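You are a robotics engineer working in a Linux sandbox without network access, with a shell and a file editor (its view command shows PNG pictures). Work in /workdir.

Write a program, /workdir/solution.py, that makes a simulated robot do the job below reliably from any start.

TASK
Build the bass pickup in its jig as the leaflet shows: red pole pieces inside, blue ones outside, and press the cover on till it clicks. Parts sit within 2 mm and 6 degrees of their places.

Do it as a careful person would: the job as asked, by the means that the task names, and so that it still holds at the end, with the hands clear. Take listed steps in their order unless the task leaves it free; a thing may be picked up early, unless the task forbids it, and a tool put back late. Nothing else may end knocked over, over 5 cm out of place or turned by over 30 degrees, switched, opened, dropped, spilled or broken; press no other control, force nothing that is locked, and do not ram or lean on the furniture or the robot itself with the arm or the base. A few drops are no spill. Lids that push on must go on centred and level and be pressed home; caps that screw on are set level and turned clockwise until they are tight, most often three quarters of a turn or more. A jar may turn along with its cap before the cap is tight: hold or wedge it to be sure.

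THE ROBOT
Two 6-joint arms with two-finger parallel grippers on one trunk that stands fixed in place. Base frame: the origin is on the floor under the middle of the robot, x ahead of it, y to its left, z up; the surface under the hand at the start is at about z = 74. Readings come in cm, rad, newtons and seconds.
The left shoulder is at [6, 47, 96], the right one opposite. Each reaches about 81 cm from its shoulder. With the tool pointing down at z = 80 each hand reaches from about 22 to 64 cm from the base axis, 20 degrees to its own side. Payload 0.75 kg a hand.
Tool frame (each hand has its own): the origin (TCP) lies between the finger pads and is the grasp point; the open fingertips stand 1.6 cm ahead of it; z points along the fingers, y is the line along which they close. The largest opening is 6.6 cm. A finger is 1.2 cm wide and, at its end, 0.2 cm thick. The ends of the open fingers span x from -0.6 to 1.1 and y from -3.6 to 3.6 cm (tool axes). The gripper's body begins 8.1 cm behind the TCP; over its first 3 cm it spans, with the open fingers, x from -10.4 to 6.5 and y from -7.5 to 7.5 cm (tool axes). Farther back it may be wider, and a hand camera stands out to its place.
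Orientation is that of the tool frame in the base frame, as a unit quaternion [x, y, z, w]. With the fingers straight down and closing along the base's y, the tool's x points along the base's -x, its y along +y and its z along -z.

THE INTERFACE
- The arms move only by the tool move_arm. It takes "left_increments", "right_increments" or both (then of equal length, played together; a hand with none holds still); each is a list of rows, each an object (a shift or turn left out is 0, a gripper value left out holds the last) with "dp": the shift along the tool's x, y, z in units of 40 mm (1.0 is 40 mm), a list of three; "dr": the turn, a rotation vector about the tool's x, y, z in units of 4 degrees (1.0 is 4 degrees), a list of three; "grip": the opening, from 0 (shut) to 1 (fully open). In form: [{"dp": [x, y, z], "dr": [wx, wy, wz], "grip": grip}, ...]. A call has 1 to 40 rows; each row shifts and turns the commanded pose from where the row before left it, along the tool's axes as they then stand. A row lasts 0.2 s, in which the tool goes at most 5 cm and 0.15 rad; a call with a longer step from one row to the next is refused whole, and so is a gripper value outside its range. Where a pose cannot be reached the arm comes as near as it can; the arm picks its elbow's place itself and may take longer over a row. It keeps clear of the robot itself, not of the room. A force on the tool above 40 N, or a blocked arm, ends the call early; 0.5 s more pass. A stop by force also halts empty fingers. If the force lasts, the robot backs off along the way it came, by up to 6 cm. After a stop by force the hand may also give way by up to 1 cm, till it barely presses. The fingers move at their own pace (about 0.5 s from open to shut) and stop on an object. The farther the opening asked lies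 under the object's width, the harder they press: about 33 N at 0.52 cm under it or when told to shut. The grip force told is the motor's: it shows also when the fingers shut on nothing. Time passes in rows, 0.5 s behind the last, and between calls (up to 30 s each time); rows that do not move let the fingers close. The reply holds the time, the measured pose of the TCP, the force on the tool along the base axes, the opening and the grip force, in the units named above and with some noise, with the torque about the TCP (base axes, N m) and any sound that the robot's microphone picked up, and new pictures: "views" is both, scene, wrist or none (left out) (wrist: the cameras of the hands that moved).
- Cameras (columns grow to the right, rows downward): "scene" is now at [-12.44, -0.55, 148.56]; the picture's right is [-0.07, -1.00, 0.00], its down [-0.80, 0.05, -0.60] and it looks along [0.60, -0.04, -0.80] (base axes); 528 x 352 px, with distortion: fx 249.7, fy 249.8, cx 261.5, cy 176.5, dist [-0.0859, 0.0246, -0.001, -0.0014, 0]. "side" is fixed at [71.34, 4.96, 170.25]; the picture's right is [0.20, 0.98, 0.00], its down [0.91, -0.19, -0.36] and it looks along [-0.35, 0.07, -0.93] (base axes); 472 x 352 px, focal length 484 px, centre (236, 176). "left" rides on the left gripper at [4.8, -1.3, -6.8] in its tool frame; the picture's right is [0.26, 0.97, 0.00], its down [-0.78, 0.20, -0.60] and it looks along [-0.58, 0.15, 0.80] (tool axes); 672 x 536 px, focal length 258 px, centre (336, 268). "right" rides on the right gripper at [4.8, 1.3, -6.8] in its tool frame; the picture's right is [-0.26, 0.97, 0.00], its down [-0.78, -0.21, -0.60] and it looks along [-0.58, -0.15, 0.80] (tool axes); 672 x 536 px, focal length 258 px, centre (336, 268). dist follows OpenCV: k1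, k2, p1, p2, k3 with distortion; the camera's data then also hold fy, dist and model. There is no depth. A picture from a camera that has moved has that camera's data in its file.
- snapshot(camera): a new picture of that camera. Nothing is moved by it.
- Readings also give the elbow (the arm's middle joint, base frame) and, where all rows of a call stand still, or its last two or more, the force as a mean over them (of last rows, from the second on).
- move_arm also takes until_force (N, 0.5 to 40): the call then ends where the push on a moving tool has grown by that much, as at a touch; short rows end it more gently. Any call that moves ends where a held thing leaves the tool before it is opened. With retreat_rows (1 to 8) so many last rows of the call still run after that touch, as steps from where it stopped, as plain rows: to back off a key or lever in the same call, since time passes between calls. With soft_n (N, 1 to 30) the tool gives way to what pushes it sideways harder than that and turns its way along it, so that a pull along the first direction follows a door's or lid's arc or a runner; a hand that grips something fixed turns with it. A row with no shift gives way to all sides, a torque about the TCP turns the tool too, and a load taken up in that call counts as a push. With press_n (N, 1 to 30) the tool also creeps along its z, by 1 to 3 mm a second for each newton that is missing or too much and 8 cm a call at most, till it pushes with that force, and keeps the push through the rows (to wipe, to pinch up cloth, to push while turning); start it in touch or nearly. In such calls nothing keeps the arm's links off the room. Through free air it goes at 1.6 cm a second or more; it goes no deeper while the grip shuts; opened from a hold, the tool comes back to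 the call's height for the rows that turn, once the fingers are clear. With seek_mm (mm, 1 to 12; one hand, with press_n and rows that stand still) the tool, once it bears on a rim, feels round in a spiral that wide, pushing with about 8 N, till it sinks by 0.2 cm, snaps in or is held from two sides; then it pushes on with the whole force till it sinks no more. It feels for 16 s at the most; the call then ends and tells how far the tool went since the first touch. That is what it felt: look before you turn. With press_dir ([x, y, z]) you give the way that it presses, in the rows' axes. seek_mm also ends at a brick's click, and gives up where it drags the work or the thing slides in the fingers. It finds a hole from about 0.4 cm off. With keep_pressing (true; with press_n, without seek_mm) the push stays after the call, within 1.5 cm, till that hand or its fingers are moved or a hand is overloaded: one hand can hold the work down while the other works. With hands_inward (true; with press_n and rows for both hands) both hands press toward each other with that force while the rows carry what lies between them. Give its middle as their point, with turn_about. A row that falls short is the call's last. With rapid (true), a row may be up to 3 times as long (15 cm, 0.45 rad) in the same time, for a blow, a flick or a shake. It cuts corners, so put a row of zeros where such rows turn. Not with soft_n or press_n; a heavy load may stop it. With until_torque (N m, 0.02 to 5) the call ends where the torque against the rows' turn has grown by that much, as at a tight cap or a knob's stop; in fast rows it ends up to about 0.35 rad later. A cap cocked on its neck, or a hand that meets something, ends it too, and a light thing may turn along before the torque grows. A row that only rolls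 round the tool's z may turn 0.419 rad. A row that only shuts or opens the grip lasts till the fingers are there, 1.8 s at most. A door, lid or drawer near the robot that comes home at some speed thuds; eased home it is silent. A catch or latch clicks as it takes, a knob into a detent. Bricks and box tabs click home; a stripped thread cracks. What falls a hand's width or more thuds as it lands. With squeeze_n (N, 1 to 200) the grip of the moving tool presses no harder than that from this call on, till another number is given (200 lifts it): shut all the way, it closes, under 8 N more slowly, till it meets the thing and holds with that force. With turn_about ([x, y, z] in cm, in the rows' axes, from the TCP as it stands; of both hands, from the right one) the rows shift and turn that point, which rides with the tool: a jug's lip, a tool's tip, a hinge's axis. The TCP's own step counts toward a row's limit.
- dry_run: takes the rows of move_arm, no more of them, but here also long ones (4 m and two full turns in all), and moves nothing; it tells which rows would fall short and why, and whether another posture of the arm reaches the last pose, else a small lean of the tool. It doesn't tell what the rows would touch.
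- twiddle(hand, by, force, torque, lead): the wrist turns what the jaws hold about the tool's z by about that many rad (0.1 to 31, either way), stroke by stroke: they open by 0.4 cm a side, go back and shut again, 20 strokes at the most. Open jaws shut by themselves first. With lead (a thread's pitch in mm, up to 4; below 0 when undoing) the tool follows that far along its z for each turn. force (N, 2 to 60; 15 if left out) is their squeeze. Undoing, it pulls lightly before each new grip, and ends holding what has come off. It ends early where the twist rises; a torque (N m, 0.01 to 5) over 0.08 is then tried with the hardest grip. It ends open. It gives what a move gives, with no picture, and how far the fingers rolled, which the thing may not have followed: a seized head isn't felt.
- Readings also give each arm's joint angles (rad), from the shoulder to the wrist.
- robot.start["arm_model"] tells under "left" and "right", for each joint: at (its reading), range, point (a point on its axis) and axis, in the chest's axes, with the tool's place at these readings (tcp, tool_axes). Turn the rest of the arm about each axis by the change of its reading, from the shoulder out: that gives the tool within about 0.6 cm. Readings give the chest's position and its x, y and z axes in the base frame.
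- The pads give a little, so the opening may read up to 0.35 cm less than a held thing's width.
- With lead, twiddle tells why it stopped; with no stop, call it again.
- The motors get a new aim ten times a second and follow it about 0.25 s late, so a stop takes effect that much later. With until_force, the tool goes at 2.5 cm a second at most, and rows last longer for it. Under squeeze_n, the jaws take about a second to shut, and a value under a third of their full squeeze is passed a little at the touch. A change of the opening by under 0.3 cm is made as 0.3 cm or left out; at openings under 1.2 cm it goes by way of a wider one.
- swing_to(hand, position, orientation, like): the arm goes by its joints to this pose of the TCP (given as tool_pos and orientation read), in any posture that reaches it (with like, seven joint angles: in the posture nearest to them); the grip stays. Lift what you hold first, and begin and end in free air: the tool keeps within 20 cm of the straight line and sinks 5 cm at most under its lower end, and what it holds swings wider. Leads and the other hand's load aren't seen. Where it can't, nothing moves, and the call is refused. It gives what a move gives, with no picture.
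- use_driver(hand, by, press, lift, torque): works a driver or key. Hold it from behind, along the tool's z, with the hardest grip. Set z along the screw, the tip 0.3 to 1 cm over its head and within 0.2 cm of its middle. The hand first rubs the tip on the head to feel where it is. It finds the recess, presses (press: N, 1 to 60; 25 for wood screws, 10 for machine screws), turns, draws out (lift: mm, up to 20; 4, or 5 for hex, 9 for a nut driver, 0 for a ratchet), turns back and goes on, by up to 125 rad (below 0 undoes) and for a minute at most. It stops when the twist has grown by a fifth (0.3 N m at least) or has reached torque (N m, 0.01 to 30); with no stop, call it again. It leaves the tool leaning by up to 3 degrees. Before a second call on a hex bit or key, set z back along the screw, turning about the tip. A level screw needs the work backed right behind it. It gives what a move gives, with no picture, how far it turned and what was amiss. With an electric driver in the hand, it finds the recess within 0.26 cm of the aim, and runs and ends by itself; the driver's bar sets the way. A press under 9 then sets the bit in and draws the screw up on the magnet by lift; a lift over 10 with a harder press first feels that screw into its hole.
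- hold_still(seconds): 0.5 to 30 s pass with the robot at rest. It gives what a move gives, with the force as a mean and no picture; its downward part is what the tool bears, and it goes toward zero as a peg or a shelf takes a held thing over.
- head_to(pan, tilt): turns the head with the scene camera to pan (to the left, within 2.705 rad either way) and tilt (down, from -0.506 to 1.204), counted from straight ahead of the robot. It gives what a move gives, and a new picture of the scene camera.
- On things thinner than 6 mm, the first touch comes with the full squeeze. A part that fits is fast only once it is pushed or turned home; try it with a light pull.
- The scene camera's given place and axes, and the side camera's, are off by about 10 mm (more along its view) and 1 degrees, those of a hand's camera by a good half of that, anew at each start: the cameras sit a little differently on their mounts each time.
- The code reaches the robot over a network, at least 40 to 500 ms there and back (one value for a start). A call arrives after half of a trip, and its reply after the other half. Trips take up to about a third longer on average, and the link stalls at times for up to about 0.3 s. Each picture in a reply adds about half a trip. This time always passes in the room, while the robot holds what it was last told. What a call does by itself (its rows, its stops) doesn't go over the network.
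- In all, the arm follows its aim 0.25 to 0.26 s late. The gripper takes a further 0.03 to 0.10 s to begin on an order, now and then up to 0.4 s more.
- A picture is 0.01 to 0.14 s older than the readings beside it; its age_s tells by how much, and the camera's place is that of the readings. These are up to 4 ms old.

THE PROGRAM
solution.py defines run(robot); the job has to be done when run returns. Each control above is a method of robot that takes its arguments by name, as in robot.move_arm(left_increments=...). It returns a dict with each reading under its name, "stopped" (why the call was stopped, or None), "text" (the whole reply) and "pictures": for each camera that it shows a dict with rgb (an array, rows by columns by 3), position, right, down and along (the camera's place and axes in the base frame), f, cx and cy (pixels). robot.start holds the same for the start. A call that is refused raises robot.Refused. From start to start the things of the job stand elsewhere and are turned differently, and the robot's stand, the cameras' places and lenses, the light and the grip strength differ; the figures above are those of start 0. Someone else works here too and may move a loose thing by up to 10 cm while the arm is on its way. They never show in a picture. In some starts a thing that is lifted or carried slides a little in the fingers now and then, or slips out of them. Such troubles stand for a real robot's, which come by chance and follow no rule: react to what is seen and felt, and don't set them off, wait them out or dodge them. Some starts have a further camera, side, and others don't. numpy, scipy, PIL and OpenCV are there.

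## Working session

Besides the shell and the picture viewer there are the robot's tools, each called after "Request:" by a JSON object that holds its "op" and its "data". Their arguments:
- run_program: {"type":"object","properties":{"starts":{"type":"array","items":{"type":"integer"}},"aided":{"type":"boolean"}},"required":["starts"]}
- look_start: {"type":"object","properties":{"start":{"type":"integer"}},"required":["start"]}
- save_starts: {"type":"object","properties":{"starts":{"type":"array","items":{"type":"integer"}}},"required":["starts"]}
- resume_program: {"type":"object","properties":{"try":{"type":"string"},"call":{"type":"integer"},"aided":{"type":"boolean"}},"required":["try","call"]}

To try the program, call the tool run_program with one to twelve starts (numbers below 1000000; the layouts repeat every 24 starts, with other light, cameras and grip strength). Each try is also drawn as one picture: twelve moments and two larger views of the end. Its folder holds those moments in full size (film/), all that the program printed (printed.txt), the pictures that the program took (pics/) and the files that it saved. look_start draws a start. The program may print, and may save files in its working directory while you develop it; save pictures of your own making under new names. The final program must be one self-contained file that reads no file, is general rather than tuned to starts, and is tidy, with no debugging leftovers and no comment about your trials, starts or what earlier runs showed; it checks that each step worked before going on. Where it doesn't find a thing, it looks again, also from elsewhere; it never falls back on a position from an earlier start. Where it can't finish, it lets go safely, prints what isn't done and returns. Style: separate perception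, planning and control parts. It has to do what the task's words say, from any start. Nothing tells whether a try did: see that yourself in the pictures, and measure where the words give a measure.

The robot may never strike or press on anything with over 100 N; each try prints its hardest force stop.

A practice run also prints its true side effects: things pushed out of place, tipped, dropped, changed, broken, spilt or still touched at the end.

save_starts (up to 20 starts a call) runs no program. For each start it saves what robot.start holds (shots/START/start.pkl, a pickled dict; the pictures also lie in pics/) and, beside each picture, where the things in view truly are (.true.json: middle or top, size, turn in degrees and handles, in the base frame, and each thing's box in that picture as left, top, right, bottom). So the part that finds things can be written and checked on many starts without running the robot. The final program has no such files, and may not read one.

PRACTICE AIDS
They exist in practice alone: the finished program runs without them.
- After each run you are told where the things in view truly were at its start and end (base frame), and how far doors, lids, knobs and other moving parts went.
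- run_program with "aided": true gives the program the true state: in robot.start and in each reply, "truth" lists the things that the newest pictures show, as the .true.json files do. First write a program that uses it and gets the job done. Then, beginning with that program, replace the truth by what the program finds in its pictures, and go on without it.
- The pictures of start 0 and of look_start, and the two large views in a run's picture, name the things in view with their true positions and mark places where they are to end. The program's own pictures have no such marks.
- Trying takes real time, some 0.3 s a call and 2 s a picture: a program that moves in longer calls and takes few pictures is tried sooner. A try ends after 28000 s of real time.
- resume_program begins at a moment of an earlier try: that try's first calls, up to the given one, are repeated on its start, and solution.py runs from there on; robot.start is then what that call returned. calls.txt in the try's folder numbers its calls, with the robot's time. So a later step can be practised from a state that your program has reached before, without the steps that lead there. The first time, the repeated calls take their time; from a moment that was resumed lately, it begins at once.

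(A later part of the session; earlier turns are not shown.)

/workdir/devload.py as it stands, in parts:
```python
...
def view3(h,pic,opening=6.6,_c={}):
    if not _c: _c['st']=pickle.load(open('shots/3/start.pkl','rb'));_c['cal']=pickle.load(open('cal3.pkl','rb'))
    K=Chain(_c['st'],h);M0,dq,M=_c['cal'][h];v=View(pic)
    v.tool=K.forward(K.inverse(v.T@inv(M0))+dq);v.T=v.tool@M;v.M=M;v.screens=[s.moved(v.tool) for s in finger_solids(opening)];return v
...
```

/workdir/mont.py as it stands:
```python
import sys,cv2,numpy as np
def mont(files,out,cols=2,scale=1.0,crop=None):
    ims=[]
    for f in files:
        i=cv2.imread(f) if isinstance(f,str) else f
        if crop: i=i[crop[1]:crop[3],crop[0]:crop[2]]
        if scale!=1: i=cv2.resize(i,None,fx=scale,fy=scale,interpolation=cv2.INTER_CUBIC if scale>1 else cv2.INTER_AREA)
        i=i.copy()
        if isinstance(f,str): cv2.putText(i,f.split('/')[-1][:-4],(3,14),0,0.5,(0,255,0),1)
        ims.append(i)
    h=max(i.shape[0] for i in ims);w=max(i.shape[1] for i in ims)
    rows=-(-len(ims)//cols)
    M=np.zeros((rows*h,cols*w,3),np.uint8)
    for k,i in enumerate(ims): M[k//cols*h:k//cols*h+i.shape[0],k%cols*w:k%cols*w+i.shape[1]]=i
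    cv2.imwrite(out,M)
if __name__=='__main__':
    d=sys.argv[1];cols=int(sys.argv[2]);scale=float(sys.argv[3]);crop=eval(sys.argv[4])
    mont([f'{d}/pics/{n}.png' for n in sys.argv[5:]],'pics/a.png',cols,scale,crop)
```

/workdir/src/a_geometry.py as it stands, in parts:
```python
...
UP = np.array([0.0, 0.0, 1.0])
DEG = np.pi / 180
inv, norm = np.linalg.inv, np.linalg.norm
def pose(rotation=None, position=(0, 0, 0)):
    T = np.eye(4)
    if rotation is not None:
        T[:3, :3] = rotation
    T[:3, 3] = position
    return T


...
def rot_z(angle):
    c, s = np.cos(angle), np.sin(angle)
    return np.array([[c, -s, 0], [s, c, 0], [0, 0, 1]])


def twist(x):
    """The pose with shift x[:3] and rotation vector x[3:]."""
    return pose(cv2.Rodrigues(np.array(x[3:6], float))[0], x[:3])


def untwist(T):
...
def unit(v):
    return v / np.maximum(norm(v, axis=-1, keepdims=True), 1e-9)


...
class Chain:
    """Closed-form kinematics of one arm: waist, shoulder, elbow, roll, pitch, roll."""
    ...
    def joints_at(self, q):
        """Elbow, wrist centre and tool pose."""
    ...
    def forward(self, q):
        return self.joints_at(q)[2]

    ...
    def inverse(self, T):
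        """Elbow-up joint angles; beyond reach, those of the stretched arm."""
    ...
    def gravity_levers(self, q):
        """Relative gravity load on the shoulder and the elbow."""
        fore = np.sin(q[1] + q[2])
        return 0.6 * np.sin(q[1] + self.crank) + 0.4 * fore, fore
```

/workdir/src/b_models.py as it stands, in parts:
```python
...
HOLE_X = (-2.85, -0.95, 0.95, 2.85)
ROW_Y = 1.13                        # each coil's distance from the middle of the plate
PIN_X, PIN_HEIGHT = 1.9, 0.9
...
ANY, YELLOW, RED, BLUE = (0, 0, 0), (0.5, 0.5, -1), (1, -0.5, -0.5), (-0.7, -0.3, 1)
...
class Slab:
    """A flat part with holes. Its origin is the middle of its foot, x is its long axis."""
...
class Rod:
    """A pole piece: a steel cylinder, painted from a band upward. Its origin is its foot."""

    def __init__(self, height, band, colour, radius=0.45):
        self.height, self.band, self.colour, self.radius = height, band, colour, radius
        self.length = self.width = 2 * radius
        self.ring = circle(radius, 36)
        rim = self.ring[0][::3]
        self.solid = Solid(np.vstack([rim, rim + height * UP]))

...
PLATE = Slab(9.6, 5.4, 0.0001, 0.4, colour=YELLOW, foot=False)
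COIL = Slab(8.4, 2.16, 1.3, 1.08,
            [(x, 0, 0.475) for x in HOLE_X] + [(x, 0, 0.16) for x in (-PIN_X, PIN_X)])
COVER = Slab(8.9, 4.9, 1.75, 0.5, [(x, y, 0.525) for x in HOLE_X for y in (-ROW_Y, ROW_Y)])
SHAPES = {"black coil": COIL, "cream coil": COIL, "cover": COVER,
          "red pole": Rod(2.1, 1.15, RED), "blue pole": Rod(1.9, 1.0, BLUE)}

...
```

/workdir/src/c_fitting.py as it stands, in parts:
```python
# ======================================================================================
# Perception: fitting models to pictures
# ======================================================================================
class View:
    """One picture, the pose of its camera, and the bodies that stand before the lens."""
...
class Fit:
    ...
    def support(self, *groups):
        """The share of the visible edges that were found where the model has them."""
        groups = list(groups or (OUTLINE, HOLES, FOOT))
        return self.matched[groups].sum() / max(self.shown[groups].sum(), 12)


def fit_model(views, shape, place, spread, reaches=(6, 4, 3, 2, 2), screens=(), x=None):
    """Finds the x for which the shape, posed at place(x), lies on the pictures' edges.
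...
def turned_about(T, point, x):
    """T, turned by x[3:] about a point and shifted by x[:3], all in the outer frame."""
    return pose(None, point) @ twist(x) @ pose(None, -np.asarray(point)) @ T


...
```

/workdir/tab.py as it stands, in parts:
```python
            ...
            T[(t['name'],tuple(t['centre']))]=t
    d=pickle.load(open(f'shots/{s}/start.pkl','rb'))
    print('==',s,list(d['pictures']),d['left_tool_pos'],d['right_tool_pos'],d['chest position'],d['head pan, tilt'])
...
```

```bash
cd /workdir && python3 - <<'E'
import re
s=open('src/b_models.py').read()
s=s.replace("ROW_Y = 1.13 ","ROW_Y = 1.14 ")
s=s.replace("radius=0.45):","radius=0.46):")
s=s.replace('Rod(2.1, 1.15, RED), "blue pole": Rod(1.9, 1.0, BLUE)','Rod(2.08, 1.16, RED), "blue pole": Rod(1.86, 0.95, BLUE)')
s=s.replace("COIL = Slab(8.4, 2.16, 1.3, 1.08,","COIL = Slab(8.4, 2.17, 1.27, 1.084,")
s=s.replace("COVER = Slab(8.9, 4.9, 1.75, 0.5, [(x, y, 0.525)","COVER = Slab(8.91, 4.94, 1.72, 0.52, [(x, y, 0.535)")
open('src/b_models.py','w').write(s)
E
cat > an.py <<'E'
from devload import *
import os
np.set_printoptions(precision=2)
st=pickle.load(open('shots/3/start.pkl','rb'));cal=pickle.load(open('cal3.pkl','rb'))
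if not os.path.exists('sight3.pkl'):
    S=[]
    def add(h,pic,name,shape,T0,op=6.6):
        v=view3(h,pic);K=Chain(st,h);q=K.inverse(View(pic).T@inv(cal[h][0]))
        f=fit_model([v],shape,lambda x:T0@twist(x),[.5,.5,.5,.05,.05,.05],reaches=(10,8,6,4,3,2,2,2))
        if f.shown[0]>100 and f.support(0)>.7: S.append((h,name,q,inv(v.T)@f.T,f.information,f.support()))
    for e in pickle.load(open('runs/005_start3/log.pkl','rb')):
        if e[0]=='view': add(e[1],e[5]['pictures'][e[1]],'plate',PLATE,pose(rot_z(-90*DEG),[52,0,75.7]))
    P=dict(cream=(COIL,pose(rot_z(-69*DEG),[44.6,-16.6,74])),black=(COIL,pose(rot_z(93*DEG),[61.6,-23.7,74])),cover=(COVER,pose(rot_z(-115*DEG),[41.9,-35.9,74])))
    for e in pickle.load(open('runs/006_start3/log.pkl','rb')):
        if e[0] in P: add(e[1],e[3]['pictures'][e[1]],e[0],*P[e[0]])
    pickle.dump(S,open('sight3.pkl','wb'))
S=pickle.load(open('sight3.pkl','rb'))
import collections;print(collections.Counter((s[0],s[1]) for s in S))
def torques(K,q):
    el,wr,T=K.joints_at(q);sh=K.shoulder;z=T[:3,2]
    side=np.array([-np.sin(q[0]),np.cos(q[0]),0]);fo=unit(wr-el);a5=unit(np.cross(fo,z))
    ch=wr+8*z;g=-UP
    tq=lambda p,a,c:np.cross(c-p,g)@a
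    return np.array([0,(.8*tq(sh,side,(sh+el)/2)+.6*tq(sh,side,(el+wr)/2)+.8*tq(sh,side,ch))/70,(.6*tq(el,side,(el+wr)/2)+.8*tq(el,side,ch))/35,tq(wr,fo,ch)/8,tq(wr,a5,ch)/8,np.cross(T[:3,0],g)@z])
def solve(h,use,terms,show=True):
    K=Chain(st,h);M0=cal[h][0];SS=[s for s in S if s[0]==h];names=['plate','cream','black','cover']
    L0={'plate':(52,0,75.7,-90),'cream':(44.7,-16.5,74,-69),'black':(61.7,-23.7,74,93),'cover':(41.9,-35.9,74,-115)}
    sp=np.r_[[.04]*6,[.6]*3,[.01]*3,np.array([1,1,.03]*4),np.full(6,.03 if 's' in terms else 1e-6),np.full(6,.01 if 'b' in terms else 1e-6),np.full(2,.3 if 'l' in terms else 1e-6),np.full(6,.02 if 'k' in terms else 1e-6),.1 if 'z' in terms else 1e-6, np.full(2,.01 if 't' in terms else 1e-6)]
    up,fo=K.upper,K.fore
    W=[np.linalg.cholesky(inv(inv(s[4]+np.eye(6)*1e-3)*3+np.diag([.02]*3+[.002]*3)**2)).T for s in SS];tq=[torques(K,s[2]) for s in SS]
    def errs(x):
        K.upper,K.fore=up+x[36],fo+x[37];M=M0@twist(x[6:12]);E=[];B=turned_about(np.eye(4),K.shoulder,np.r_[0,0,0,x[45:47],0])
        for s,t in zip(SS,tq):
            k=names.index(s[1]);l=L0[s[1]];d=x[12+3*k:15+3*k];T=pose(rot_z(l[3]*DEG+d[2]),[l[0]+d[0],l[1]+d[1],l[2]+(x[44] if k==0 else 0)])
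            q=s[2]+x[:6]+x[24:30]*t+x[30:36]*np.tanh(t*30)+x[38:44]*(s[2]-[-.7*(1 if h=='left' else -1),.8,1,0,.8,0])
            E.append(untwist(inv(B@K.forward(q)@M@s[3])@T))
        return np.array(E)
    m=np.array([s[1] in use for s in SS])
    f=lambda z:np.r_[np.concatenate([w@e*(1 if k else 1e-3) for w,e,k in zip(W,errs(z*sp),m)]),z]
    r=least_squares(f,np.zeros(len(sp)),loss='soft_l1',f_scale=2,max_nfev=12);x=r.x*sp;E=errs(x)
    print(h,terms,'cost %.0f'%r.cost,{n:np.round(10*np.sqrt(np.mean(E[[s[1]==n for s in SS],:3]**2,0)),2).tolist() for n in names if any(s[1]==n for s in SS)})
    if show: print('   dq',x[:6]/DEG,'M',x[6:9],'sag',x[24:30]/DEG,'bl',x[30:36]/DEG,'len',x[36:38],'k',x[38:44]*100,'z',x[44].round(3),x[45:47]/DEG,'lm',x[12:24])
for t in ('','s','sb','sbz','sbl','sbk','sbt','sblkzt'): solve('right',['plate','cream','black','cover'],t)
for t in ('','s','sb','sblkzt'): solve('left',['plate'],t)
E
time python3 an.py
```

```text
Counter({('right', 'plate'): 42, ('left', 'plate'): 40, ('right', 'cream'): 7, ('right', 'black'): 7, ('right', 'cover'): 5})
right  cost 187 {'plate': [0.22, 0.19, 0.46], 'cream': [0.18, 0.57, 0.49], 'black': [1.06, 0.76, 1.68], 'cover': [0.16, 0.27, 0.41]}
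   dq [-0.69 -0.42  0.32  2.50 -1.17 -1.19] M [-0.13  0.22 -0.07] sag [-0.00 -0.00 -0.00  0.00 -0.00  0.00] bl [-0.00  0.00  0.00  0.00 -0.00  0.00] len [-0.00 -0.00] k [ 0.00  0.00  0.00 -0.00 -0.00  0.00] z -0.0 [ 0.00  0.00] lm [ 0.28  0.28  0.00  0.24  0.25 -0.00  0.28  0.18  0.00  0.27  0.19 -0.01]
right s cost 233 {'plate': [0.24, 0.18, 0.5], 'cream': [0.21, 0.53, 0.55], 'black': [1.07, 0.7, 1.73], 'cover': [0.14, 0.19, 0.33]}
   dq [-0.69 -0.46  0.46  2.47 -1.18 -1.20] M [-0.16  0.27 -0.06] sag [-0.00 -0.13  0.21  0.15 -0.09  0.00] bl [ 0.00 -0.00  0.00  0.00  0.00  0.00] len [-0.00 -0.00] k [ 0.00  0.00 -0.00 -0.00  0.00 -0.00] z -0.0 [ 0.00  0.00] lm [ 0.21  0.19  0.00  0.12  0.15 -0.00  0.16  0.12  0.00  0.11  0.11 -0.00]
right sb cost 185 {'plate': [0.22, 0.19, 0.46], 'cream': [0.17, 0.57, 0.49], 'black': [1.08, 0.74, 1.67], 'cover': [0.13, 0.26, 0.4]}
   dq [-0.69 -0.48  0.44  2.50 -1.17 -1.18] M [-0.13  0.21 -0.06] sag [-0.00  0.06 -0.12  0.06 -0.03 -0.04] bl [-0.00 -0.03  0.03  0.00  0.01  0.02] len [ 0.00 -0.00] k [-0.00 -0.00  0.00  0.00 -0.00  0.00] z -0.0 [ 0.00  0.00] lm [ 0.27  0.27  0.00  0.22  0.24 -0.00  0.26  0.18  0.00  0.23  0.17 -0.01]
right sbz cost 184 {'plate': [0.22, 0.18, 0.45], 'cream': [0.17, 0.57, 0.52], 'black': [1.07, 0.77, 1.58], 'cover': [0.12, 0.26, 0.44]}
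   dq [-0.69 -0.53  0.43  2.50 -1.17 -1.18] M [-0.13  0.21 -0.06] sag [ 0.00  0.11 -0.08  0.08 -0.02 -0.04] bl [-0.00 -0.03  0.03  0.00  0.01  0.02] len [-0.00  0.00] k [ 0.00 -0.00  0.00 -0.00 -0.00  0.00] z -0.029 [ 0.00  0.00] lm [ 0.26  0.26  0.00  0.21  0.23 -0.00  0.25  0.17  0.00  0.23  0.17 -0.01]
right sbl cost 177 {'plate': [0.2, 0.18, 0.38], 'cream': [0.17, 0.54, 0.47], 'black': [1.06, 0.76, 1.65], 'cover': [0.16, 0.22, 0.4]}
   dq [-0.69 -1.26  0.65  2.50 -1.15 -1.19] M [-0.12  0.20 -0.04] sag [ 0.00  0.59 -0.13  0.03 -0.14 -0.04] bl [ 0.00 -0.08  0.04 -0.01  0.03  0.02] len [-0.04  0.22] k [ 0.00  0.00  0.00  0.00 -0.00  0.00] z -0.0 [ 0.00  0.00] lm [ 0.37  0.37  0.00  0.30  0.30 -0.00  0.37  0.22  0.00  0.33  0.22 -0.01]
right sbk cost 236 {'plate': [0.22, 0.18, 0.51], 'cream': [0.2, 0.6, 0.5], 'black': [1.03, 0.67, 1.75], 'cover': [0.2, 0.18, 0.38]}
   dq [-0.68 -0.45  0.46  2.46 -1.17 -1.20] M [-0.17  0.26 -0.04] sag [-0.00 -0.15  0.20  0.05 -0.05  0.00] bl [ 0.00 -0.03  0.03 -0.01  0.02  0.00] len [-0.00 -0.00] k [ 0.20  0.19  0.09 -0.06  0.12 -0.02] z -0.0 [ 0.00  0.00] lm [ 0.18  0.19  0.00  0.10  0.14 -0.00  0.16  0.09  0.00  0.09  0.08 -0.00]
right sbt cost 188 {'plate': [0.23, 0.18, 0.46], 'cream': [0.18, 0.57, 0.45], 'black': [1.05, 0.76, 1.56], 'cover': [0.15, 0.23, 0.38]}
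   dq [-0.72 -0.47  0.38  2.46 -1.19 -1.23] M [-0.14  0.24 -0.07] sag [ 0.00  0.01  0.12  0.06 -0.12 -0.00] bl [ 0.00 -0.03  0.02  0.00  0.02 -0.00] len [-0.00 -0.00] k [ 0.00  0.00  0.00 -0.00  0.00 -0.00] z -0.0 [ 0.08  0.02] lm [ 0.25  0.22  0.00  0.17  0.20 -0.00  0.20  0.14  0.00  0.18  0.16 -0.01]
right sblkzt cost 202 {'plate': [0.21, 0.19, 0.38], 'cream': [0.29, 0.77, 0.48], 'black': [1.12, 0.85, 1.5], 'cover': [0.16, 0.43, 0.44]}
   dq [-0.68 -0.59  0.09  2.44 -1.01 -1.20] M [-0.12  0.20 -0.03] sag [ 0.00  0.17  0.35  0.00 -0.20  0.00] bl [ 0.00 -0.04  0.01 -0.00  0.00  0.02] len [-0.13  0.07] k [ 0.57  0.55  0.21 -0.04 -0.20  0.00] z -0.001 [ 0.19 -0.09] lm [ 0.20  0.27  0.00  0.18  0.23 -0.00  0.21  0.09  0.00  0.28  0.15 -0.01]
left  cost 247 {'plate': [0.83, 0.53, 0.51]}
   dq [ 0.31  0.17 -0.36 -0.44  1.21 -0.11] M [ 0.39 -0.18  0.79] sag [ 0.00  0.00 -0.00 -0.00 -0.00  0.00] bl [ 0.00  0.00 -0.00 -0.00 -0.00  0.00] len [ 0.00 -0.00] k [-0.00  0.00 -0.00  0.00  0.00  0.00] z 0.0 [-0.00 -0.00] lm [-0.24  0.11  0.00 -0.00  0.00  0.00  0.00  0.00  0.00 -0.00  0.00 -0.00]
left s cost 54 {'plate': [0.21, 0.23, 0.5]}
   dq [ 0.30  0.17 -0.12 -0.44  1.21 -0.20] M [ 0.40 -0.13  0.80] sag [ 0.00 -0.07 -0.09 -0.01 -0.05  0.00] bl [ 0.00  0.00 -0.00 -0.00 -0.00  0.00] len [ 0.00  0.00] k [-0.00 -0.00  0.00  0.00  0.00  0.00] z 0.0 [ 0.00 -0.00] lm [-0.24  0.09  0.00  0.00 -0.00  0.00  0.00  0.00 -0.00  0.00  0.00 -0.00]
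left sb cost 92 {'plate': [0.26, 0.24, 0.56]}
   dq [ 0.31  0.31 -0.27 -0.42  1.43 -0.15] M [ 0.44 -0.01  0.58] sag [-0.00  0.11 -0.24 -0.38 -0.38  0.00] bl [-0.00  0.02 -0.02 -0.07 -0.07  0.00] len [ 0.00  0.00] k [-0.00 -0.00 -0.00  0.00  0.00  0.00] z 0.0 [ 0.00 -0.00] lm [-0.28  0.16  0.00  0.00  0.00  0.00 -0.00  0.00  0.00  0.00 -0.00  0.00]
left sblkzt cost 46 {'plate': [0.2, 0.21, 0.42]}
   dq [ 0.29  0.67 -1.11 -0.48  1.14 -0.23] M [ 0.39 -0.15  0.88] sag [-0.00 -0.50  0.85  0.01  0.19  0.03] bl [ 0.00  0.04 -0.07 -0.03 -0.01 -0.09] len [ 0.09 -0.06] k [-0.14  0.61  0.67 -0.34  0.42  0.01] z 0.028 [ 0.02 -0.05] lm [-0.16  0.00  0.00  0.00 -0.00 -0.00 -0.00  0.00  0.00  0.00 -0.00  0.00]
real	0m50.867s
user	0m48.928s
sys	0m1.182s
```

```bash
cd /workdir && cat > an.py <<'E'
from devload import *
st=pickle.load(open('shots/3/start.pkl','rb'));K=Chain(st,'left')
L=pickle.load(open('runs/005_start3/log.pkl','rb'))
def rd(r): return K.inverse(pose(Rotation.from_quat(r['left_orientation']).as_matrix(),r['left_tool_pos']))
for j in range(6):
    E=[e for e in L if e[0]=='j%d'%j];q0=E[0][2]
    c=np.array([e[2] for e in E]);r=np.array([rd(e[5]) for e in E])
    print('j',j,'dt',round(E[2][5]['time_s']-E[1][5]['time_s'],2))
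    print(' cmd ',' '.join('%.0f'%v for v in (c[:,j]-q0[j])*1e3))
    print(' r-c ',' '.join('%.1f'%v for v in (r[:,j]-c[:,j])*1e3))
    print(' sh  ',' '.join('%.0f'%v for v in (r[::3,1]-c[::3,1])*1e3))
V=[e for e in L if e[0]=='view' and e[1]=='left']
D=np.array([K.inverse(View(e[5]['pictures']['left']).T@inv(inv(K.at_start)@View(st['pictures']['left']).T))-e[2] for e in V])*1e3
print(D.mean(0),D.std(0),D.min(0),D.max(0))
print([ (e[5]['pictures']['left'].get('age_s')) for e in V[:10]], list(V[0][5]['pictures']['left']), list(V[0][5]))
E
python3 an.py
```

```text
j 0 dt 1.0
 cmd  0 1 2 3 4 5 6 7 8 9 8 7 6 5 4 3 2 1 -0 -1 -2 -3 -4 -5 -6 -7 -8 -9 -10 -11 -10 -9 -8 -7 -6 -5 -4 -3 -2 -1 0 1 2 3 4 5 6 7 8 9 8 7 6 5 4 3 2 1 -0 -1
 r-c  -1596.5 -1598.0 -1601.6 -1603.4 -1603.8 -1607.1 -1608.5 -1609.5 -1610.6 -1614.7 -1614.1 -1613.1 -1611.4 -1609.5 -1608.6 -1607.6 -1604.3 -1603.0 -1600.8 -1598.5 -1594.9 -1593.8 -1591.6 -1588.5 -1587.2 -1585.8 -1584.2 -1582.6 -1581.7 -1576.9 -1577.8 -1578.6 -1580.0 -1582.7 -1584.6 -1586.6 -1586.9 -1589.3 -1590.8 -1593.4 -1595.6 -1596.9 -1599.6 -1600.7 -1602.8 -1606.1 -1608.3 -1609.6 -1612.3 -1616.2 -1615.1 -1614.2 -1612.3 -1609.6 -1606.7 -1604.5 -1603.7 -1601.7 -1600.4 -1598.0
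 sh   28 26 25 24 23 22 21 20 19 18 17 17 16 15 15 15 13 13 13 13
j 1 dt 1.0
 cmd  0 3 6 9 12 15 18 21 24 21 18 15 12 9 6 3 0 -3 -6 -9 -12 -15 -18 -21 -24 -27 -30 -27 -24 -21 -18 -15 -12 -9 -6 -3 -0 3 6 9 12 15 18 21 24 21 18 15 12 9 6 3 0 -3
 r-c  10.7 6.4 3.2 0.0 -2.1 -1.8 -1.8 -4.8 -6.4 -0.3 2.9 4.7 8.2 11.0 13.8 17.7 20.6 23.8 26.1 28.5 31.1 34.6 32.9 32.3 33.9 32.0 30.2 26.2 24.0 19.7 17.2 13.6 10.8 8.1 5.0 2.0 -0.4 -2.3 -2.9 1.5 -1.2 -0.4 0.1 -1.5 -2.2 1.4 4.8 7.5 10.1 13.1 16.5 19.2 22.6 24.8
 sh   11 0 -2 -0 8 18 26 35 34 26 17 8 -0 1 0 1 10 19
j 2 dt 0.9
 cmd  0 3 6 9 12 15 18 21 18 15 12 9 6 3 0 -3 -6 -9 -12 -15 -18 -21 -24 -27 -24 -21 -18 -15 -12 -9 -6 -3 0 3 6 9 12 15 18 21 18 15 12 9 6 3 0 -3
 r-c  -10.0 -12.5 -13.9 -15.9 -11.3 -12.3 -12.9 -15.7 -11.8 -9.4 -11.3 -10.5 -8.3 -8.0 -6.8 -6.2 -6.2 -4.5 -6.9 -8.0 -11.3 -10.0 -5.8 -7.8 -9.8 -12.8 -14.1 -11.2 -9.2 -6.4 -11.9 -15.9 -16.8 -10.3 -12.9 -15.7 -17.6 -9.4 -13.1 -16.6 -13.6 -10.0 -8.0 -4.0 -11.6 -12.4 -10.1 -10.3
 sh   24 23 21 20 20 19 18 18 17 16 16 15 16 15 14 15
j 3 dt 0.9
 cmd  0 3 6 9 12 15 18 21 18 15 12 9 6 3 0 -3 -6 -9 -12 -15 -18 -21 -24 -27 -24 -21 -18 -15 -12 -9 -6 -3 0 3 6 9 12 15 18 21 18 15 12 9 6 3 0 -3
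 r-c  27.8 21.8 20.9 17.9 20.3 17.7 17.9 -8.9 0.1 14.8 17.7 10.7 13.3 16.3 29.5 32.3 39.4 39.9 55.0 57.8 60.8 68.8 81.7 84.6 81.4 78.4 64.0 61.0 58.0 47.7 44.9 41.7 38.7 29.3 26.5 25.6 13.9 11.1 8.1 -1.4 5.5 8.3 8.9 14.1 14.7 28.9 32.1 39.6
 sh   12 13 13 13 12 12 13 13 11 12 11 11 11 12 11 12
j 4 dt 0.9
 cmd  0 3 6 9 12 15 18 21 18 15 12 9 6 3 0 -3 -6 -9 -12 -15 -18 -21 -24 -27 -24 -21 -18 -15 -12 -9 -6 -3 0 3 6 9 12 15 18 21 18 15 12 9 6 3 0 -3
 r-c  3.7 11.1 7.9 4.2 3.6 -0.3 4.4 7.9 14.4 18.3 12.7 12.4 15.4 14.9 8.1 11.8 13.5 20.6 15.7 12.4 17.9 12.0 10.6 8.8 4.2 12.7 8.0 5.0 11.0 13.5 11.0 9.9 4.2 9.1 6.1 2.7 8.9 6.3 3.5 3.5 5.1 8.3 12.6 14.7 0.4 2.9 5.2 12.0
 sh   12 11 10 11 11 11 10 10 11 11 11 11 10 11 11 10
j 5 dt 0.9
 cmd  0 3 6 9 12 15 18 21 18 15 12 9 6 3 0 -3 -6 -9 -12 -15 -18 -21 -24 -27 -24 -21 -18 -15 -12 -9 -6 -3 0 3 6 9 12 15 18 21 18 15 12 9 6 3 0 -3
 r-c  -61.2 -63.9 -67.2 -69.9 -79.1 -81.8 -86.8 -103.3 -106.8 -103.5 -100.8 -76.7 -75.1 -75.3 -78.3 -55.4 -53.4 -50.4 -38.8 -35.8 -32.8 -11.3 -8.6 -5.6 -8.6 -9.2 -11.9 -32.3 -34.5 -37.8 -45.2 -51.1 -53.8 -57.0 -66.9 -81.5 -84.5 -103.6 -106.8 -103.8 -101.1 -98.1 -82.1 -79.1 -82.2 -79.2 -62.9 -59.8
 sh   11 11 11 11 10 11 10 10 10 10 10 11 10 11 11 11
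[-1571.17     9.52    -9.78  -108.74     7.37   -87.63] [  159.83    15.85    15.47   682.42     8.77  2677.83] [-1935.64   -14.58   -63.81 -1820.32   -12.10 -4918.84] [-1198.25    40.81    23.43  1388.14    34.78  4509.96]
[0.029, 0.033, 0.019, 0.024, 0.032, 0.013, 0.045, 0.04, 0.023, 0.037] ['position', 'right', 'down', 'along', 'f', 'cx', 'cy', 'age_s', 'rgb'] ['stopped', 'text', 'time_s', 'left_tool_pos', 'left_orientation', 'left_contact_force', 'left_mean force', 'left_torque', 'left_gripper_width', 'left_finger_force', 'left_joint angles', 'left_elbow', 'right_tool_pos', 'right_orientation', 'right_contact_force', 'right_mean force', 'right_torque', 'right_gripper_width', 'right_finger_force', 'right_joint angles', 'right_elbow', "left joints allow a turn about the tool's z of", 'chest position', 'chest axes', 'head pan, tilt', 'truth', 'pictures']
```

```bash
cd /workdir && cat > an.py <<'E'
from devload import *
st=pickle.load(open('shots/3/start.pkl','rb'));K=Chain(st,'left')
L=pickle.load(open('runs/005_start3/log.pkl','rb'))
def rd(r): return K.inverse(pose(Rotation.from_quat(r['left_orientation']).as_matrix(),r['left_tool_pos']))
for j in (5,4,1):
    E=[e for e in L if e[0]=='j%d'%j][:26]
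    print('j',j)
    for e in E[::1 if j!=1 else 2]:
        c=K.inverse(pose(e[4],e[3]));r=rd(e[5]);jr=np.array(e[5]['left_joint angles'])[[0,1,3,4,5,6]]
        print(' '.join('%6.1f'%v for v in (r-c)*1e3),'|',' '.join('%5.0f'%v for v in jr*1e3),'|',' '.join('%5.1f'%v for v in (np.array(e[5]['left_tool_pos'])-e[3])*10))
E
python3 an.py
```

```text
j 5
   1.2    9.9  -10.8    2.4   12.5   -1.1 |   798   869  1162   -23   459    33 |   0.6   0.9  -3.8
   1.3   10.1  -11.3    2.2   12.7    2.2 |   798   869  1162   -23   459    33 |   0.7   0.9  -3.8
   1.2   10.2  -11.8    2.4   13.1    5.0 |   798   869  1162   -23   459    33 |   0.7   0.8  -3.7
   1.4   10.0  -11.2   -6.7   12.0    8.2 |   798   869  1162   -14   459    31 |   0.2   0.3  -3.7
   0.4    9.5  -10.0    0.3   10.5    5.1 |   798   869  1162   -14   459    31 |   0.2   0.3  -3.6
   0.6    9.7  -10.5    0.1   10.7    8.4 |   798   869  1162   -14   459    31 |   0.3   0.3  -3.6
   1.0   10.1  -11.8   -2.9   12.7    9.3 |   798   869  1162   -14   459    35 |   0.3   0.3  -3.6
   1.4    9.6  -10.5    6.7   11.0   -1.2 |   798   869  1162   -26   459    54 |   1.1   1.1  -3.5
   0.4   10.4  -11.3   11.3    9.0  -10.6 |   798   869  1162   -28   457    54 |   1.2   0.6  -3.5
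   0.5   10.5  -11.8   11.1    9.5  -13.3 |   798   869  1162   -28   457    54 |   1.3   0.6  -3.4
   0.4   10.4  -11.3   11.4    9.0  -16.6 |   798   869  1162   -28   457    54 |   1.2   0.6  -3.5
   0.9    9.2   -8.3    0.1    3.9    1.4 |   798   869  1162   -17   452    37 |   0.8   0.1  -3.3
   0.8    9.1   -7.9    0.8    4.3   -2.9 |   798   869  1164   -17   452    37 |   0.7   0.2  -3.4
   1.4   10.5  -11.2    8.6   10.4   -9.2 |   798   869  1164   -28   456    42 |   1.3   1.1  -3.8
   0.6   10.1   -9.5   15.5    8.3  -18.2 |   798   869  1164   -30   456    44 |   1.3   1.2  -3.9
   1.3   10.3  -10.4    2.3    9.5   -1.2 |   798   869  1164   -21   456    28 |   0.8   0.7  -3.9
   0.7    9.7   -9.4    3.1    9.2   -5.3 |   798   869  1164   -21   456    28 |   0.5   0.6  -3.8
   0.7    9.7   -9.4    3.1    9.2   -8.3 |   798   867  1164   -21   456    28 |   0.5   0.6  -3.8
   0.8    9.5   -8.9    3.2   12.4   -2.7 |   798   867  1164   -21   459    19 |   0.1   1.1  -4.3
   0.8    9.4   -8.9    3.1   12.6   -5.7 |   798   867  1164   -21   459    19 |   0.1   1.1  -4.2
   0.8    9.4   -8.9    3.2   12.6   -8.7 |   798   867  1164   -21   459    19 |   0.1   1.1  -4.2
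   1.4    9.0   -7.9   -8.1   10.8    6.8 |   798   867  1164   -12   459     2 |  -0.3   0.7  -4.2
   1.3    9.4   -9.0   -5.3   12.6    3.4 |   798   867  1164   -12   459     2 |  -0.2   0.8  -4.2
   1.3    9.2   -9.0   -5.3   12.8    0.4 |   798   867  1164   -12   459     2 |  -0.2   0.8  -4.1
   1.3    9.5  -10.0   -5.3   13.5    3.5 |   798   867  1164   -12   459     2 |  -0.1   0.7  -4.0
   1.7    9.0   -8.2   -8.0    9.7    8.9 |   798   867  1164   -12   459     2 |   0.0   0.6  -3.9
j 4
   0.1   10.8  -10.6    1.8    3.7   -2.1 |   798   869  1162   -17   456    24 |   0.8  -0.5  -3.4
   1.2   10.9  -12.2   -1.6   11.1    5.6 |   798   869  1162   -21   463    24 |   0.6   0.3  -3.8
   1.3   10.7  -11.7   -1.8    7.9    5.9 |   798   869  1162   -21   464    24 |   1.0   0.1  -3.4
   1.3   10.3  -10.7   -1.8    4.2    5.8 |   798   869  1162   -21   464    24 |   1.2  -0.2  -3.1
   1.3   10.5   -9.7   -9.8    3.5   13.0 |   798   869  1164   -14   464    17 |   0.5  -0.5  -3.6
   1.3   10.4   -8.6   -9.8   -0.3   12.9 |   798   869  1164   -14   464    17 |   0.7  -0.8  -3.4
   0.9    9.6   -6.9    5.9    4.4   -6.5 |   798   869  1164   -28   473    37 |   0.8   0.9  -4.2
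   1.4    9.6   -7.6    0.7    7.9   -2.9 |   798   869  1164   -21   480    31 |   0.4   1.0  -4.3
   0.7    9.8   -8.1    4.1   14.4   -6.9 |   798   869  1164   -19   483    30 |  -0.3   1.6  -5.0
   0.7    9.9   -9.1    4.1   18.3   -6.9 |   798   869  1164   -19   483    30 |  -0.6   1.8  -5.1
   1.3   11.2  -12.1   -3.6   12.7    2.9 |   798   869  1164   -19   473    28 |   0.3   0.5  -4.2
   1.1   10.5  -10.4   -2.1   12.4    2.4 |   798   869  1164   -19   471    28 |   0.1   0.7  -4.3
   1.1   10.5  -10.4   -2.1   15.4    2.4 |   798   869  1164   -19   471    28 |  -0.2   1.1  -4.7
   0.9    9.8  -11.3    6.6   14.9   -3.5 |   798   869  1162   -24   466    30 |   0.5   1.2  -3.9
   0.7    9.5   -9.4    1.3    8.1   -1.0 |   798   869  1162   -19   459    26 |   0.5   0.4  -3.5
   0.5    9.8  -10.4    1.6   11.8   -1.5 |   798   869  1162   -17   459    26 |   0.2   0.5  -3.8
   0.9    9.5   -9.6   -2.8   13.5    2.2 |   798   869  1162   -16   459    24 |  -0.2   0.7  -4.2
   0.8    9.7  -11.2   -2.0   20.6    3.6 |   798   869  1162   -16   461    24 |  -0.6   1.3  -4.5
   1.6    9.1  -10.2    3.5   15.7    0.9 |   798   869  1162   -26   456    30 |   0.4   1.5  -3.9
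   1.0    9.2  -10.1   -2.8   12.4    3.1 |   798   869  1162   -16   449    23 |   0.1   0.6  -3.7
   1.3    9.7  -11.9   -5.4   17.9    6.2 |   798   869  1162   -14   449    23 |  -0.2   0.8  -4.0
   1.3    9.5  -11.8    1.4   12.0    3.7 |   798   869  1161   -23   440    24 |   0.9   0.6  -3.1
   1.4    8.9   -9.1    2.6   10.6    3.6 |   798   869  1161   -24   440    26 |   0.7   1.0  -3.6
   0.7   10.5  -12.5   -4.2    8.8    6.9 |   798   869  1161   -12   431    17 |   0.6  -0.5  -3.1
   1.2   10.0  -11.2   -9.1    4.2   11.2 |   798   869  1162   -10   431    17 |   0.9  -0.8  -2.7
   0.3   10.1  -12.1   15.3   12.7  -19.2 |   798   869  1162   -30   440    40 |   1.2   1.0  -3.4
j 1
  -0.4    9.9  -10.7   -3.3   12.9    5.2 |   799   871  1164   -16   459    23 |  -0.6  -0.1  -3.9
   0.3    2.4   -4.5   -4.2   -1.0    5.4 |   799   871  1168   -16   447    23 |   0.7  -0.9   0.3
   1.1   -2.9   -3.3  -12.2    7.5   15.3 |   798   873  1168   -10   456    16 |  -0.1  -0.4   2.2
   0.3   -2.5   -6.1   10.0    9.6  -12.4 |   798   878  1168   -26   456    37 |   1.3   0.3   2.9
   0.7   -7.1   -3.4    7.0    2.4   -9.0 |   798   880  1168   -26   450    37 |   2.0  -0.5   5.7
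   0.5    2.1   -8.2    6.3   12.7  -12.1 |   798   883  1164   -24   463    37 |   0.8   0.6   0.3
   1.1    7.4   -8.5    3.3    9.0   -6.6 |   798   883  1161   -24   461    37 |   0.7   0.7  -2.7
   1.1   13.1   -8.6    3.3    9.4   -6.6 |   798   883  1161   -26   461    37 |   0.1   1.4  -6.4
   0.7   19.8   -7.0    5.7    5.4   -8.9 |   798   881  1166   -26   452    37 |  -0.5   1.9 -10.9
   0.3   25.4   -7.2   10.5   11.1  -12.7 |   798   881  1166   -28   459    38 |  -1.5   3.2 -15.2
   0.3   30.3  -10.4   12.0   13.6  -13.8 |   798   880  1162   -30   461    40 |  -1.5   3.4 -17.5
   2.4   32.1  -10.5  -13.8   11.8   15.1 |   796   876  1162    -7   459    12 |  -2.0   2.7 -18.5
   2.2   33.2  -10.2    3.6    4.9   -8.0 |   796   871  1164   -23   450    33 |  -0.4   2.9 -18.4
```

```bash
cd /workdir && cat > an.py <<'E'
from devload import *
st=pickle.load(open('shots/3/start.pkl','rb'))
L=pickle.load(open('runs/006_start3/log.pkl','rb'))
rows=[]
for h in('left','right'):
    K=Chain(st,h);prev=None
    for e in L:
        if e[1]!=h or h+'_tool_pos' not in e[3]: continue
        r=e[3];q=K.inverse(pose(Rotation.from_quat(r[h+'_orientation']).as_matrix(),r[h+'_tool_pos']))
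        if prev is not None: rows.append(np.r_[(e[2]-prev)*1e3,(q-e[2])*1e3,K.gravity_levers(q),np.sin(q[4])*0+ (K.forward(q)[:3,2]@[np.cos(q[0]),np.sin(q[0]),0])])
        prev=q
R=np.array(rows);print(len(R))
for j in range(6):
    for s in(1,-1):
        m=(R[:,j]*s>60)&(abs(R[:,6+j])<100)
        A=np.c_[np.ones(m.sum()),R[m,12:15]];c=np.linalg.lstsq(A,R[m,6+j],rcond=None)[0]
        print(j,s,m.sum(),'mean %.1f sd %.1f'%(R[m,6+j].mean(),R[m,6+j].std()),c,'res %.1f'%(R[m,6+j]-A@c).std())
print(R[:,12:].min(0),R[:,12:].max(0))
E
python3 an.py
```

```text
90
0 1 26 mean -3.9 sd 2.2 [-3.88  1.18  0.56 -7.95] res 2.0
0 -1 25 mean 0.9 sd 1.6 [-1.37  6.74 -1.63 -6.73] res 1.0
1 1 24 mean -5.9 sd 3.8 [-20.59  20.04   0.39  -1.86] res 2.9
1 -1 31 mean 17.9 sd 7.2 [-11.03  42.92   2.74   1.15] res 2.5
2 1 29 mean -9.1 sd 2.9 [-7.67 -3.95  1.74 -1.30] res 2.8
2 -1 23 mean 3.7 sd 5.7 [ 13.04   8.15 -18.96   7.92] res 5.4
3 1 23 mean 1.9 sd 11.2 [-4.07  0.35  3.93 11.00] res 11.1
3 -1 26 mean 5.9 sd 12.8 [ 23.75   5.64 -12.66 -57.53] res 10.0
4 1 24 mean 0.3 sd 5.3 [-12.32   2.09  12.69   1.40] res 5.1
4 -1 29 mean 5.2 sd 5.2 [-16.09  -0.15  24.70  10.07] res 4.0
5 1 33 mean -4.8 sd 11.2 [-22.76  14.43   3.75  33.06] res 9.4
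5 -1 32 mean 0.0 sd 8.5 [-2.36 -5.92  6.74  3.68] res 8.4
[ 0.21  0.37 -0.42] [ 0.94  1.00  0.64]
```

```bash
cd /workdir && cat > an.py <<'E'
from devload import *
import json
ims=[]
for s in (0,2,6,10,11,17,13,21):
    st=pickle.load(open(f'shots/{s}/start.pkl','rb'));row=[]
    for h in('left','right'):
        v=View(st['pictures'][h]);f=glob.glob(f'shots/{s}/pics/*{h}.true.json')[0]
        m=np.median(v.rgb[:190].reshape(-1,3),0);wb=np.clip(v.rgb/m*120,0,255)
        for t in json.load(open(f))['things']:
            if 'pole' in t['name']:
                b=t['box'];c=((b[0]+b[2])//2,(b[1]+b[3])//2)
                if 14<c[0]<658 and 14<c[1]<520:
                    i=cv2.resize(wb[c[1]-14:c[1]+14,c[0]-14:c[0]+14].astype(np.uint8)[...,::-1],None,fx=4,fy=4,interpolation=cv2.INTER_CUBIC)
                    if t['tilt']>20: cv2.putText(i,'L',(3,14),0,.5,(0,255,0))
                    row.append(i)
        print(s,h,m,round(v.grain,2))
    ims+=(row+[np.zeros((112,112,3),np.uint8)]*9)[:9]
mont(ims,'pics/a.png',9)
E
python3 an.py
```

```text
Traceback (most recent call last):
  File "/workdir/an.py", line 11, in <module>
    b=t['box'];c=((b[0]+b[2])//2,(b[1]+b[3])//2)
      ~^^^^^^^
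KeyError: 'box'
```

View /workdir/pics/a.png

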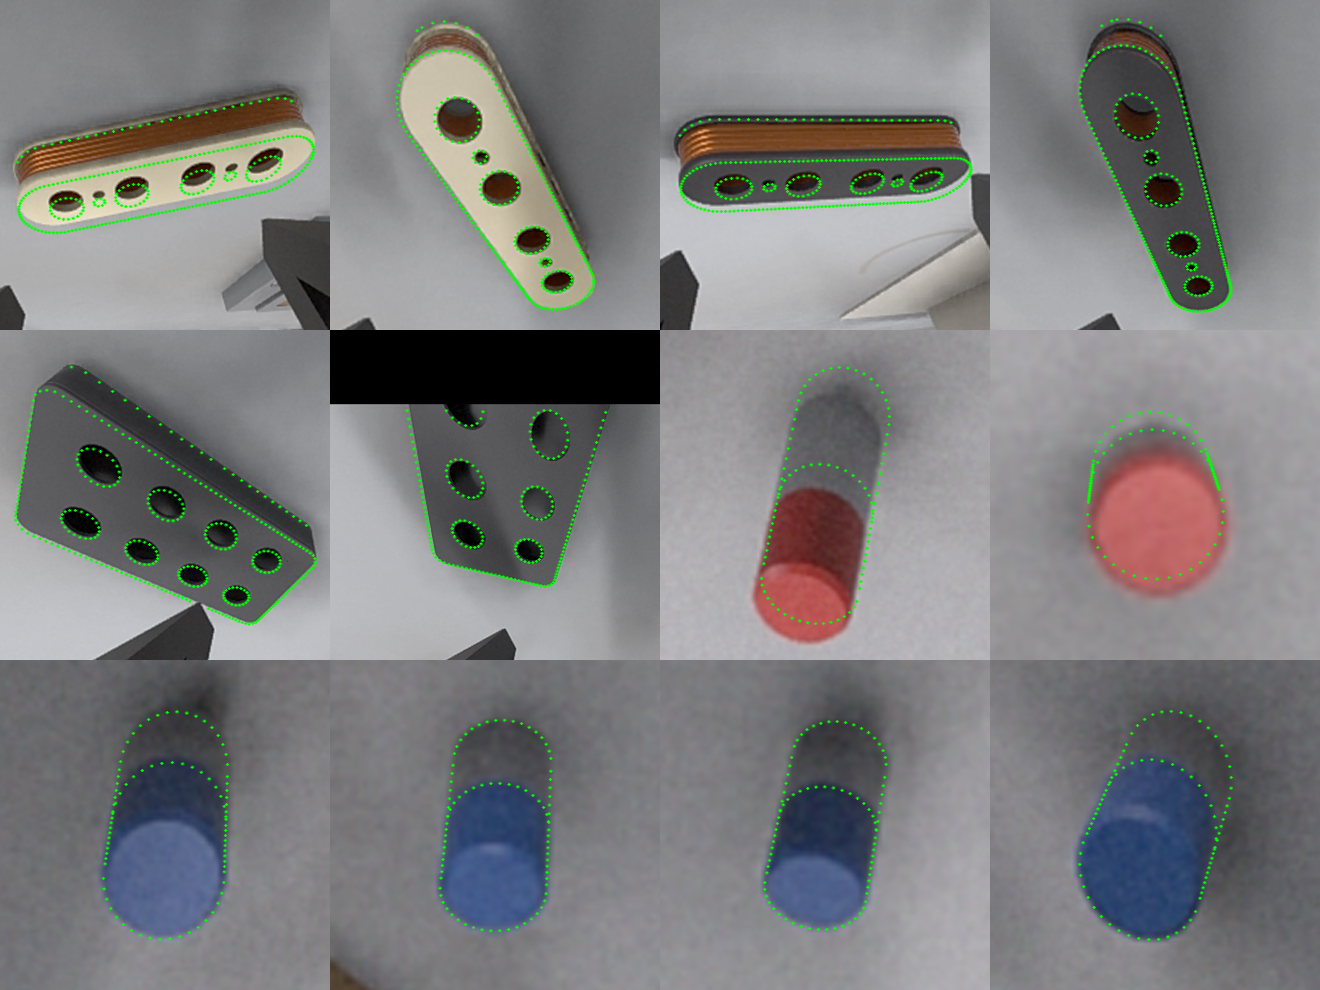

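```bash
cd /workdir && python3 -c "
import json,glob
d=json.load(open(glob.glob('shots/17/pics/*left.true.json')[0]));print(list(d));print([t for t in d['things'] if t['tilt']>20], d['things'][0])"; sed -i "s/t\['box'\]/[x for k,x in t.items() if 'box' in k or 'pict' in k or 'pix' in k][0]/; s/c=((b\[0\]+b\[2\])\/\/2,(b\[1\]+b\[3\])\/\/2)/c=(int(b[0]+b[2])\/\/2,int(b[1]+b[3])\/\/2)/" an.py; python3 an.py
```

```text
['time_s', 'things']
[{'name': 'short blue pole piece', 'centre': [47.8, 27.0, 74.5], 'size': [1.0, 1.0, 1.9], 'yaw': 175.0, 'tilt': 90, 'foot_top_z': [73.8, 75.1], 'box': [349, 223, 364, 234]}] {'name': 'cream coil', 'centre': [59.4, 18.1, 74.6], 'size': [8.4, 2.2, 1.3], 'yaw': 86.0, 'tilt': 0, 'foot_top_z': [74.0, 75.3], 'box': [254, 268, 308, 292]}Traceback (most recent call last):
  File "/workdir/an.py", line 11, in <module>
    b=[x for k,x in t.items() if 'box' in k or 'pict' in k or 'pix' in k][0];c=(int(b[0]+b[2])//2,int(b[1]+b[3])//2)
      ~~~~~~~~~~~~~~~~~~~~~~~~~~~~~~~~~~~~~~~~~~~~~~~~~~~~~~~~~~~~~~~~~~~^^^
IndexError: list index out of range
```

View /workdir/pics/a.png

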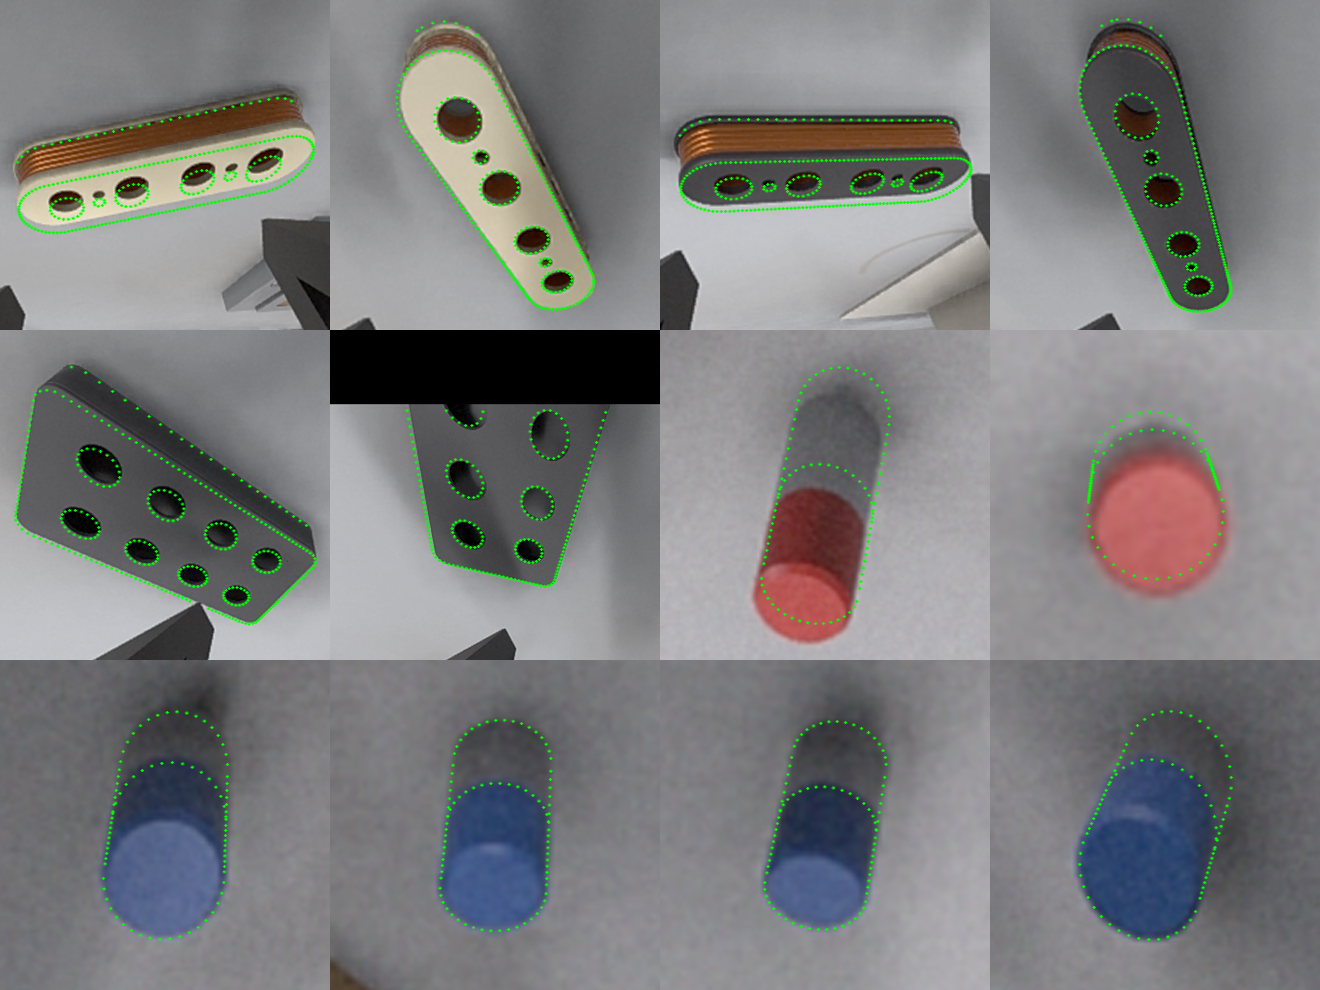

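```bash
cd /workdir && sed -i "s/if 'pole' in t\['name'\]:/if 'pole' in t['name'] and 'box' in t:/" an.py; rm pics/a.png; python3 an.py
```

```text
0 left [ 96.00  98.00  96.00] 1.47
0 right [ 85.00  87.00  87.00] 0.98
2 left [ 119.00  122.00  126.00] 1.05
2 right [ 124.00  136.00  143.50] 1.39
6 left [ 101.00  100.00   92.00] 0.86
6 right [  97.00  104.00  104.00] 2.06
10 left [ 138.00  137.00  148.00] 0.91
10 right [ 104.00  107.00  118.00] 2.33
11 left [ 122.00  119.00  104.00] 1.03
11 right [ 144.00  137.00  128.00] 0.83
17 left [ 113.00  113.00  114.00] 1.07
17 right [ 102.00   97.00   94.00] 0.79
13 left [ 124.00  126.00  131.00] 1.58
13 right [ 155.00  152.00  156.00] 1.34
21 left [ 87.00  84.00  85.00] 0.9
21 right [ 108.00  108.00  112.00] 1.14
```

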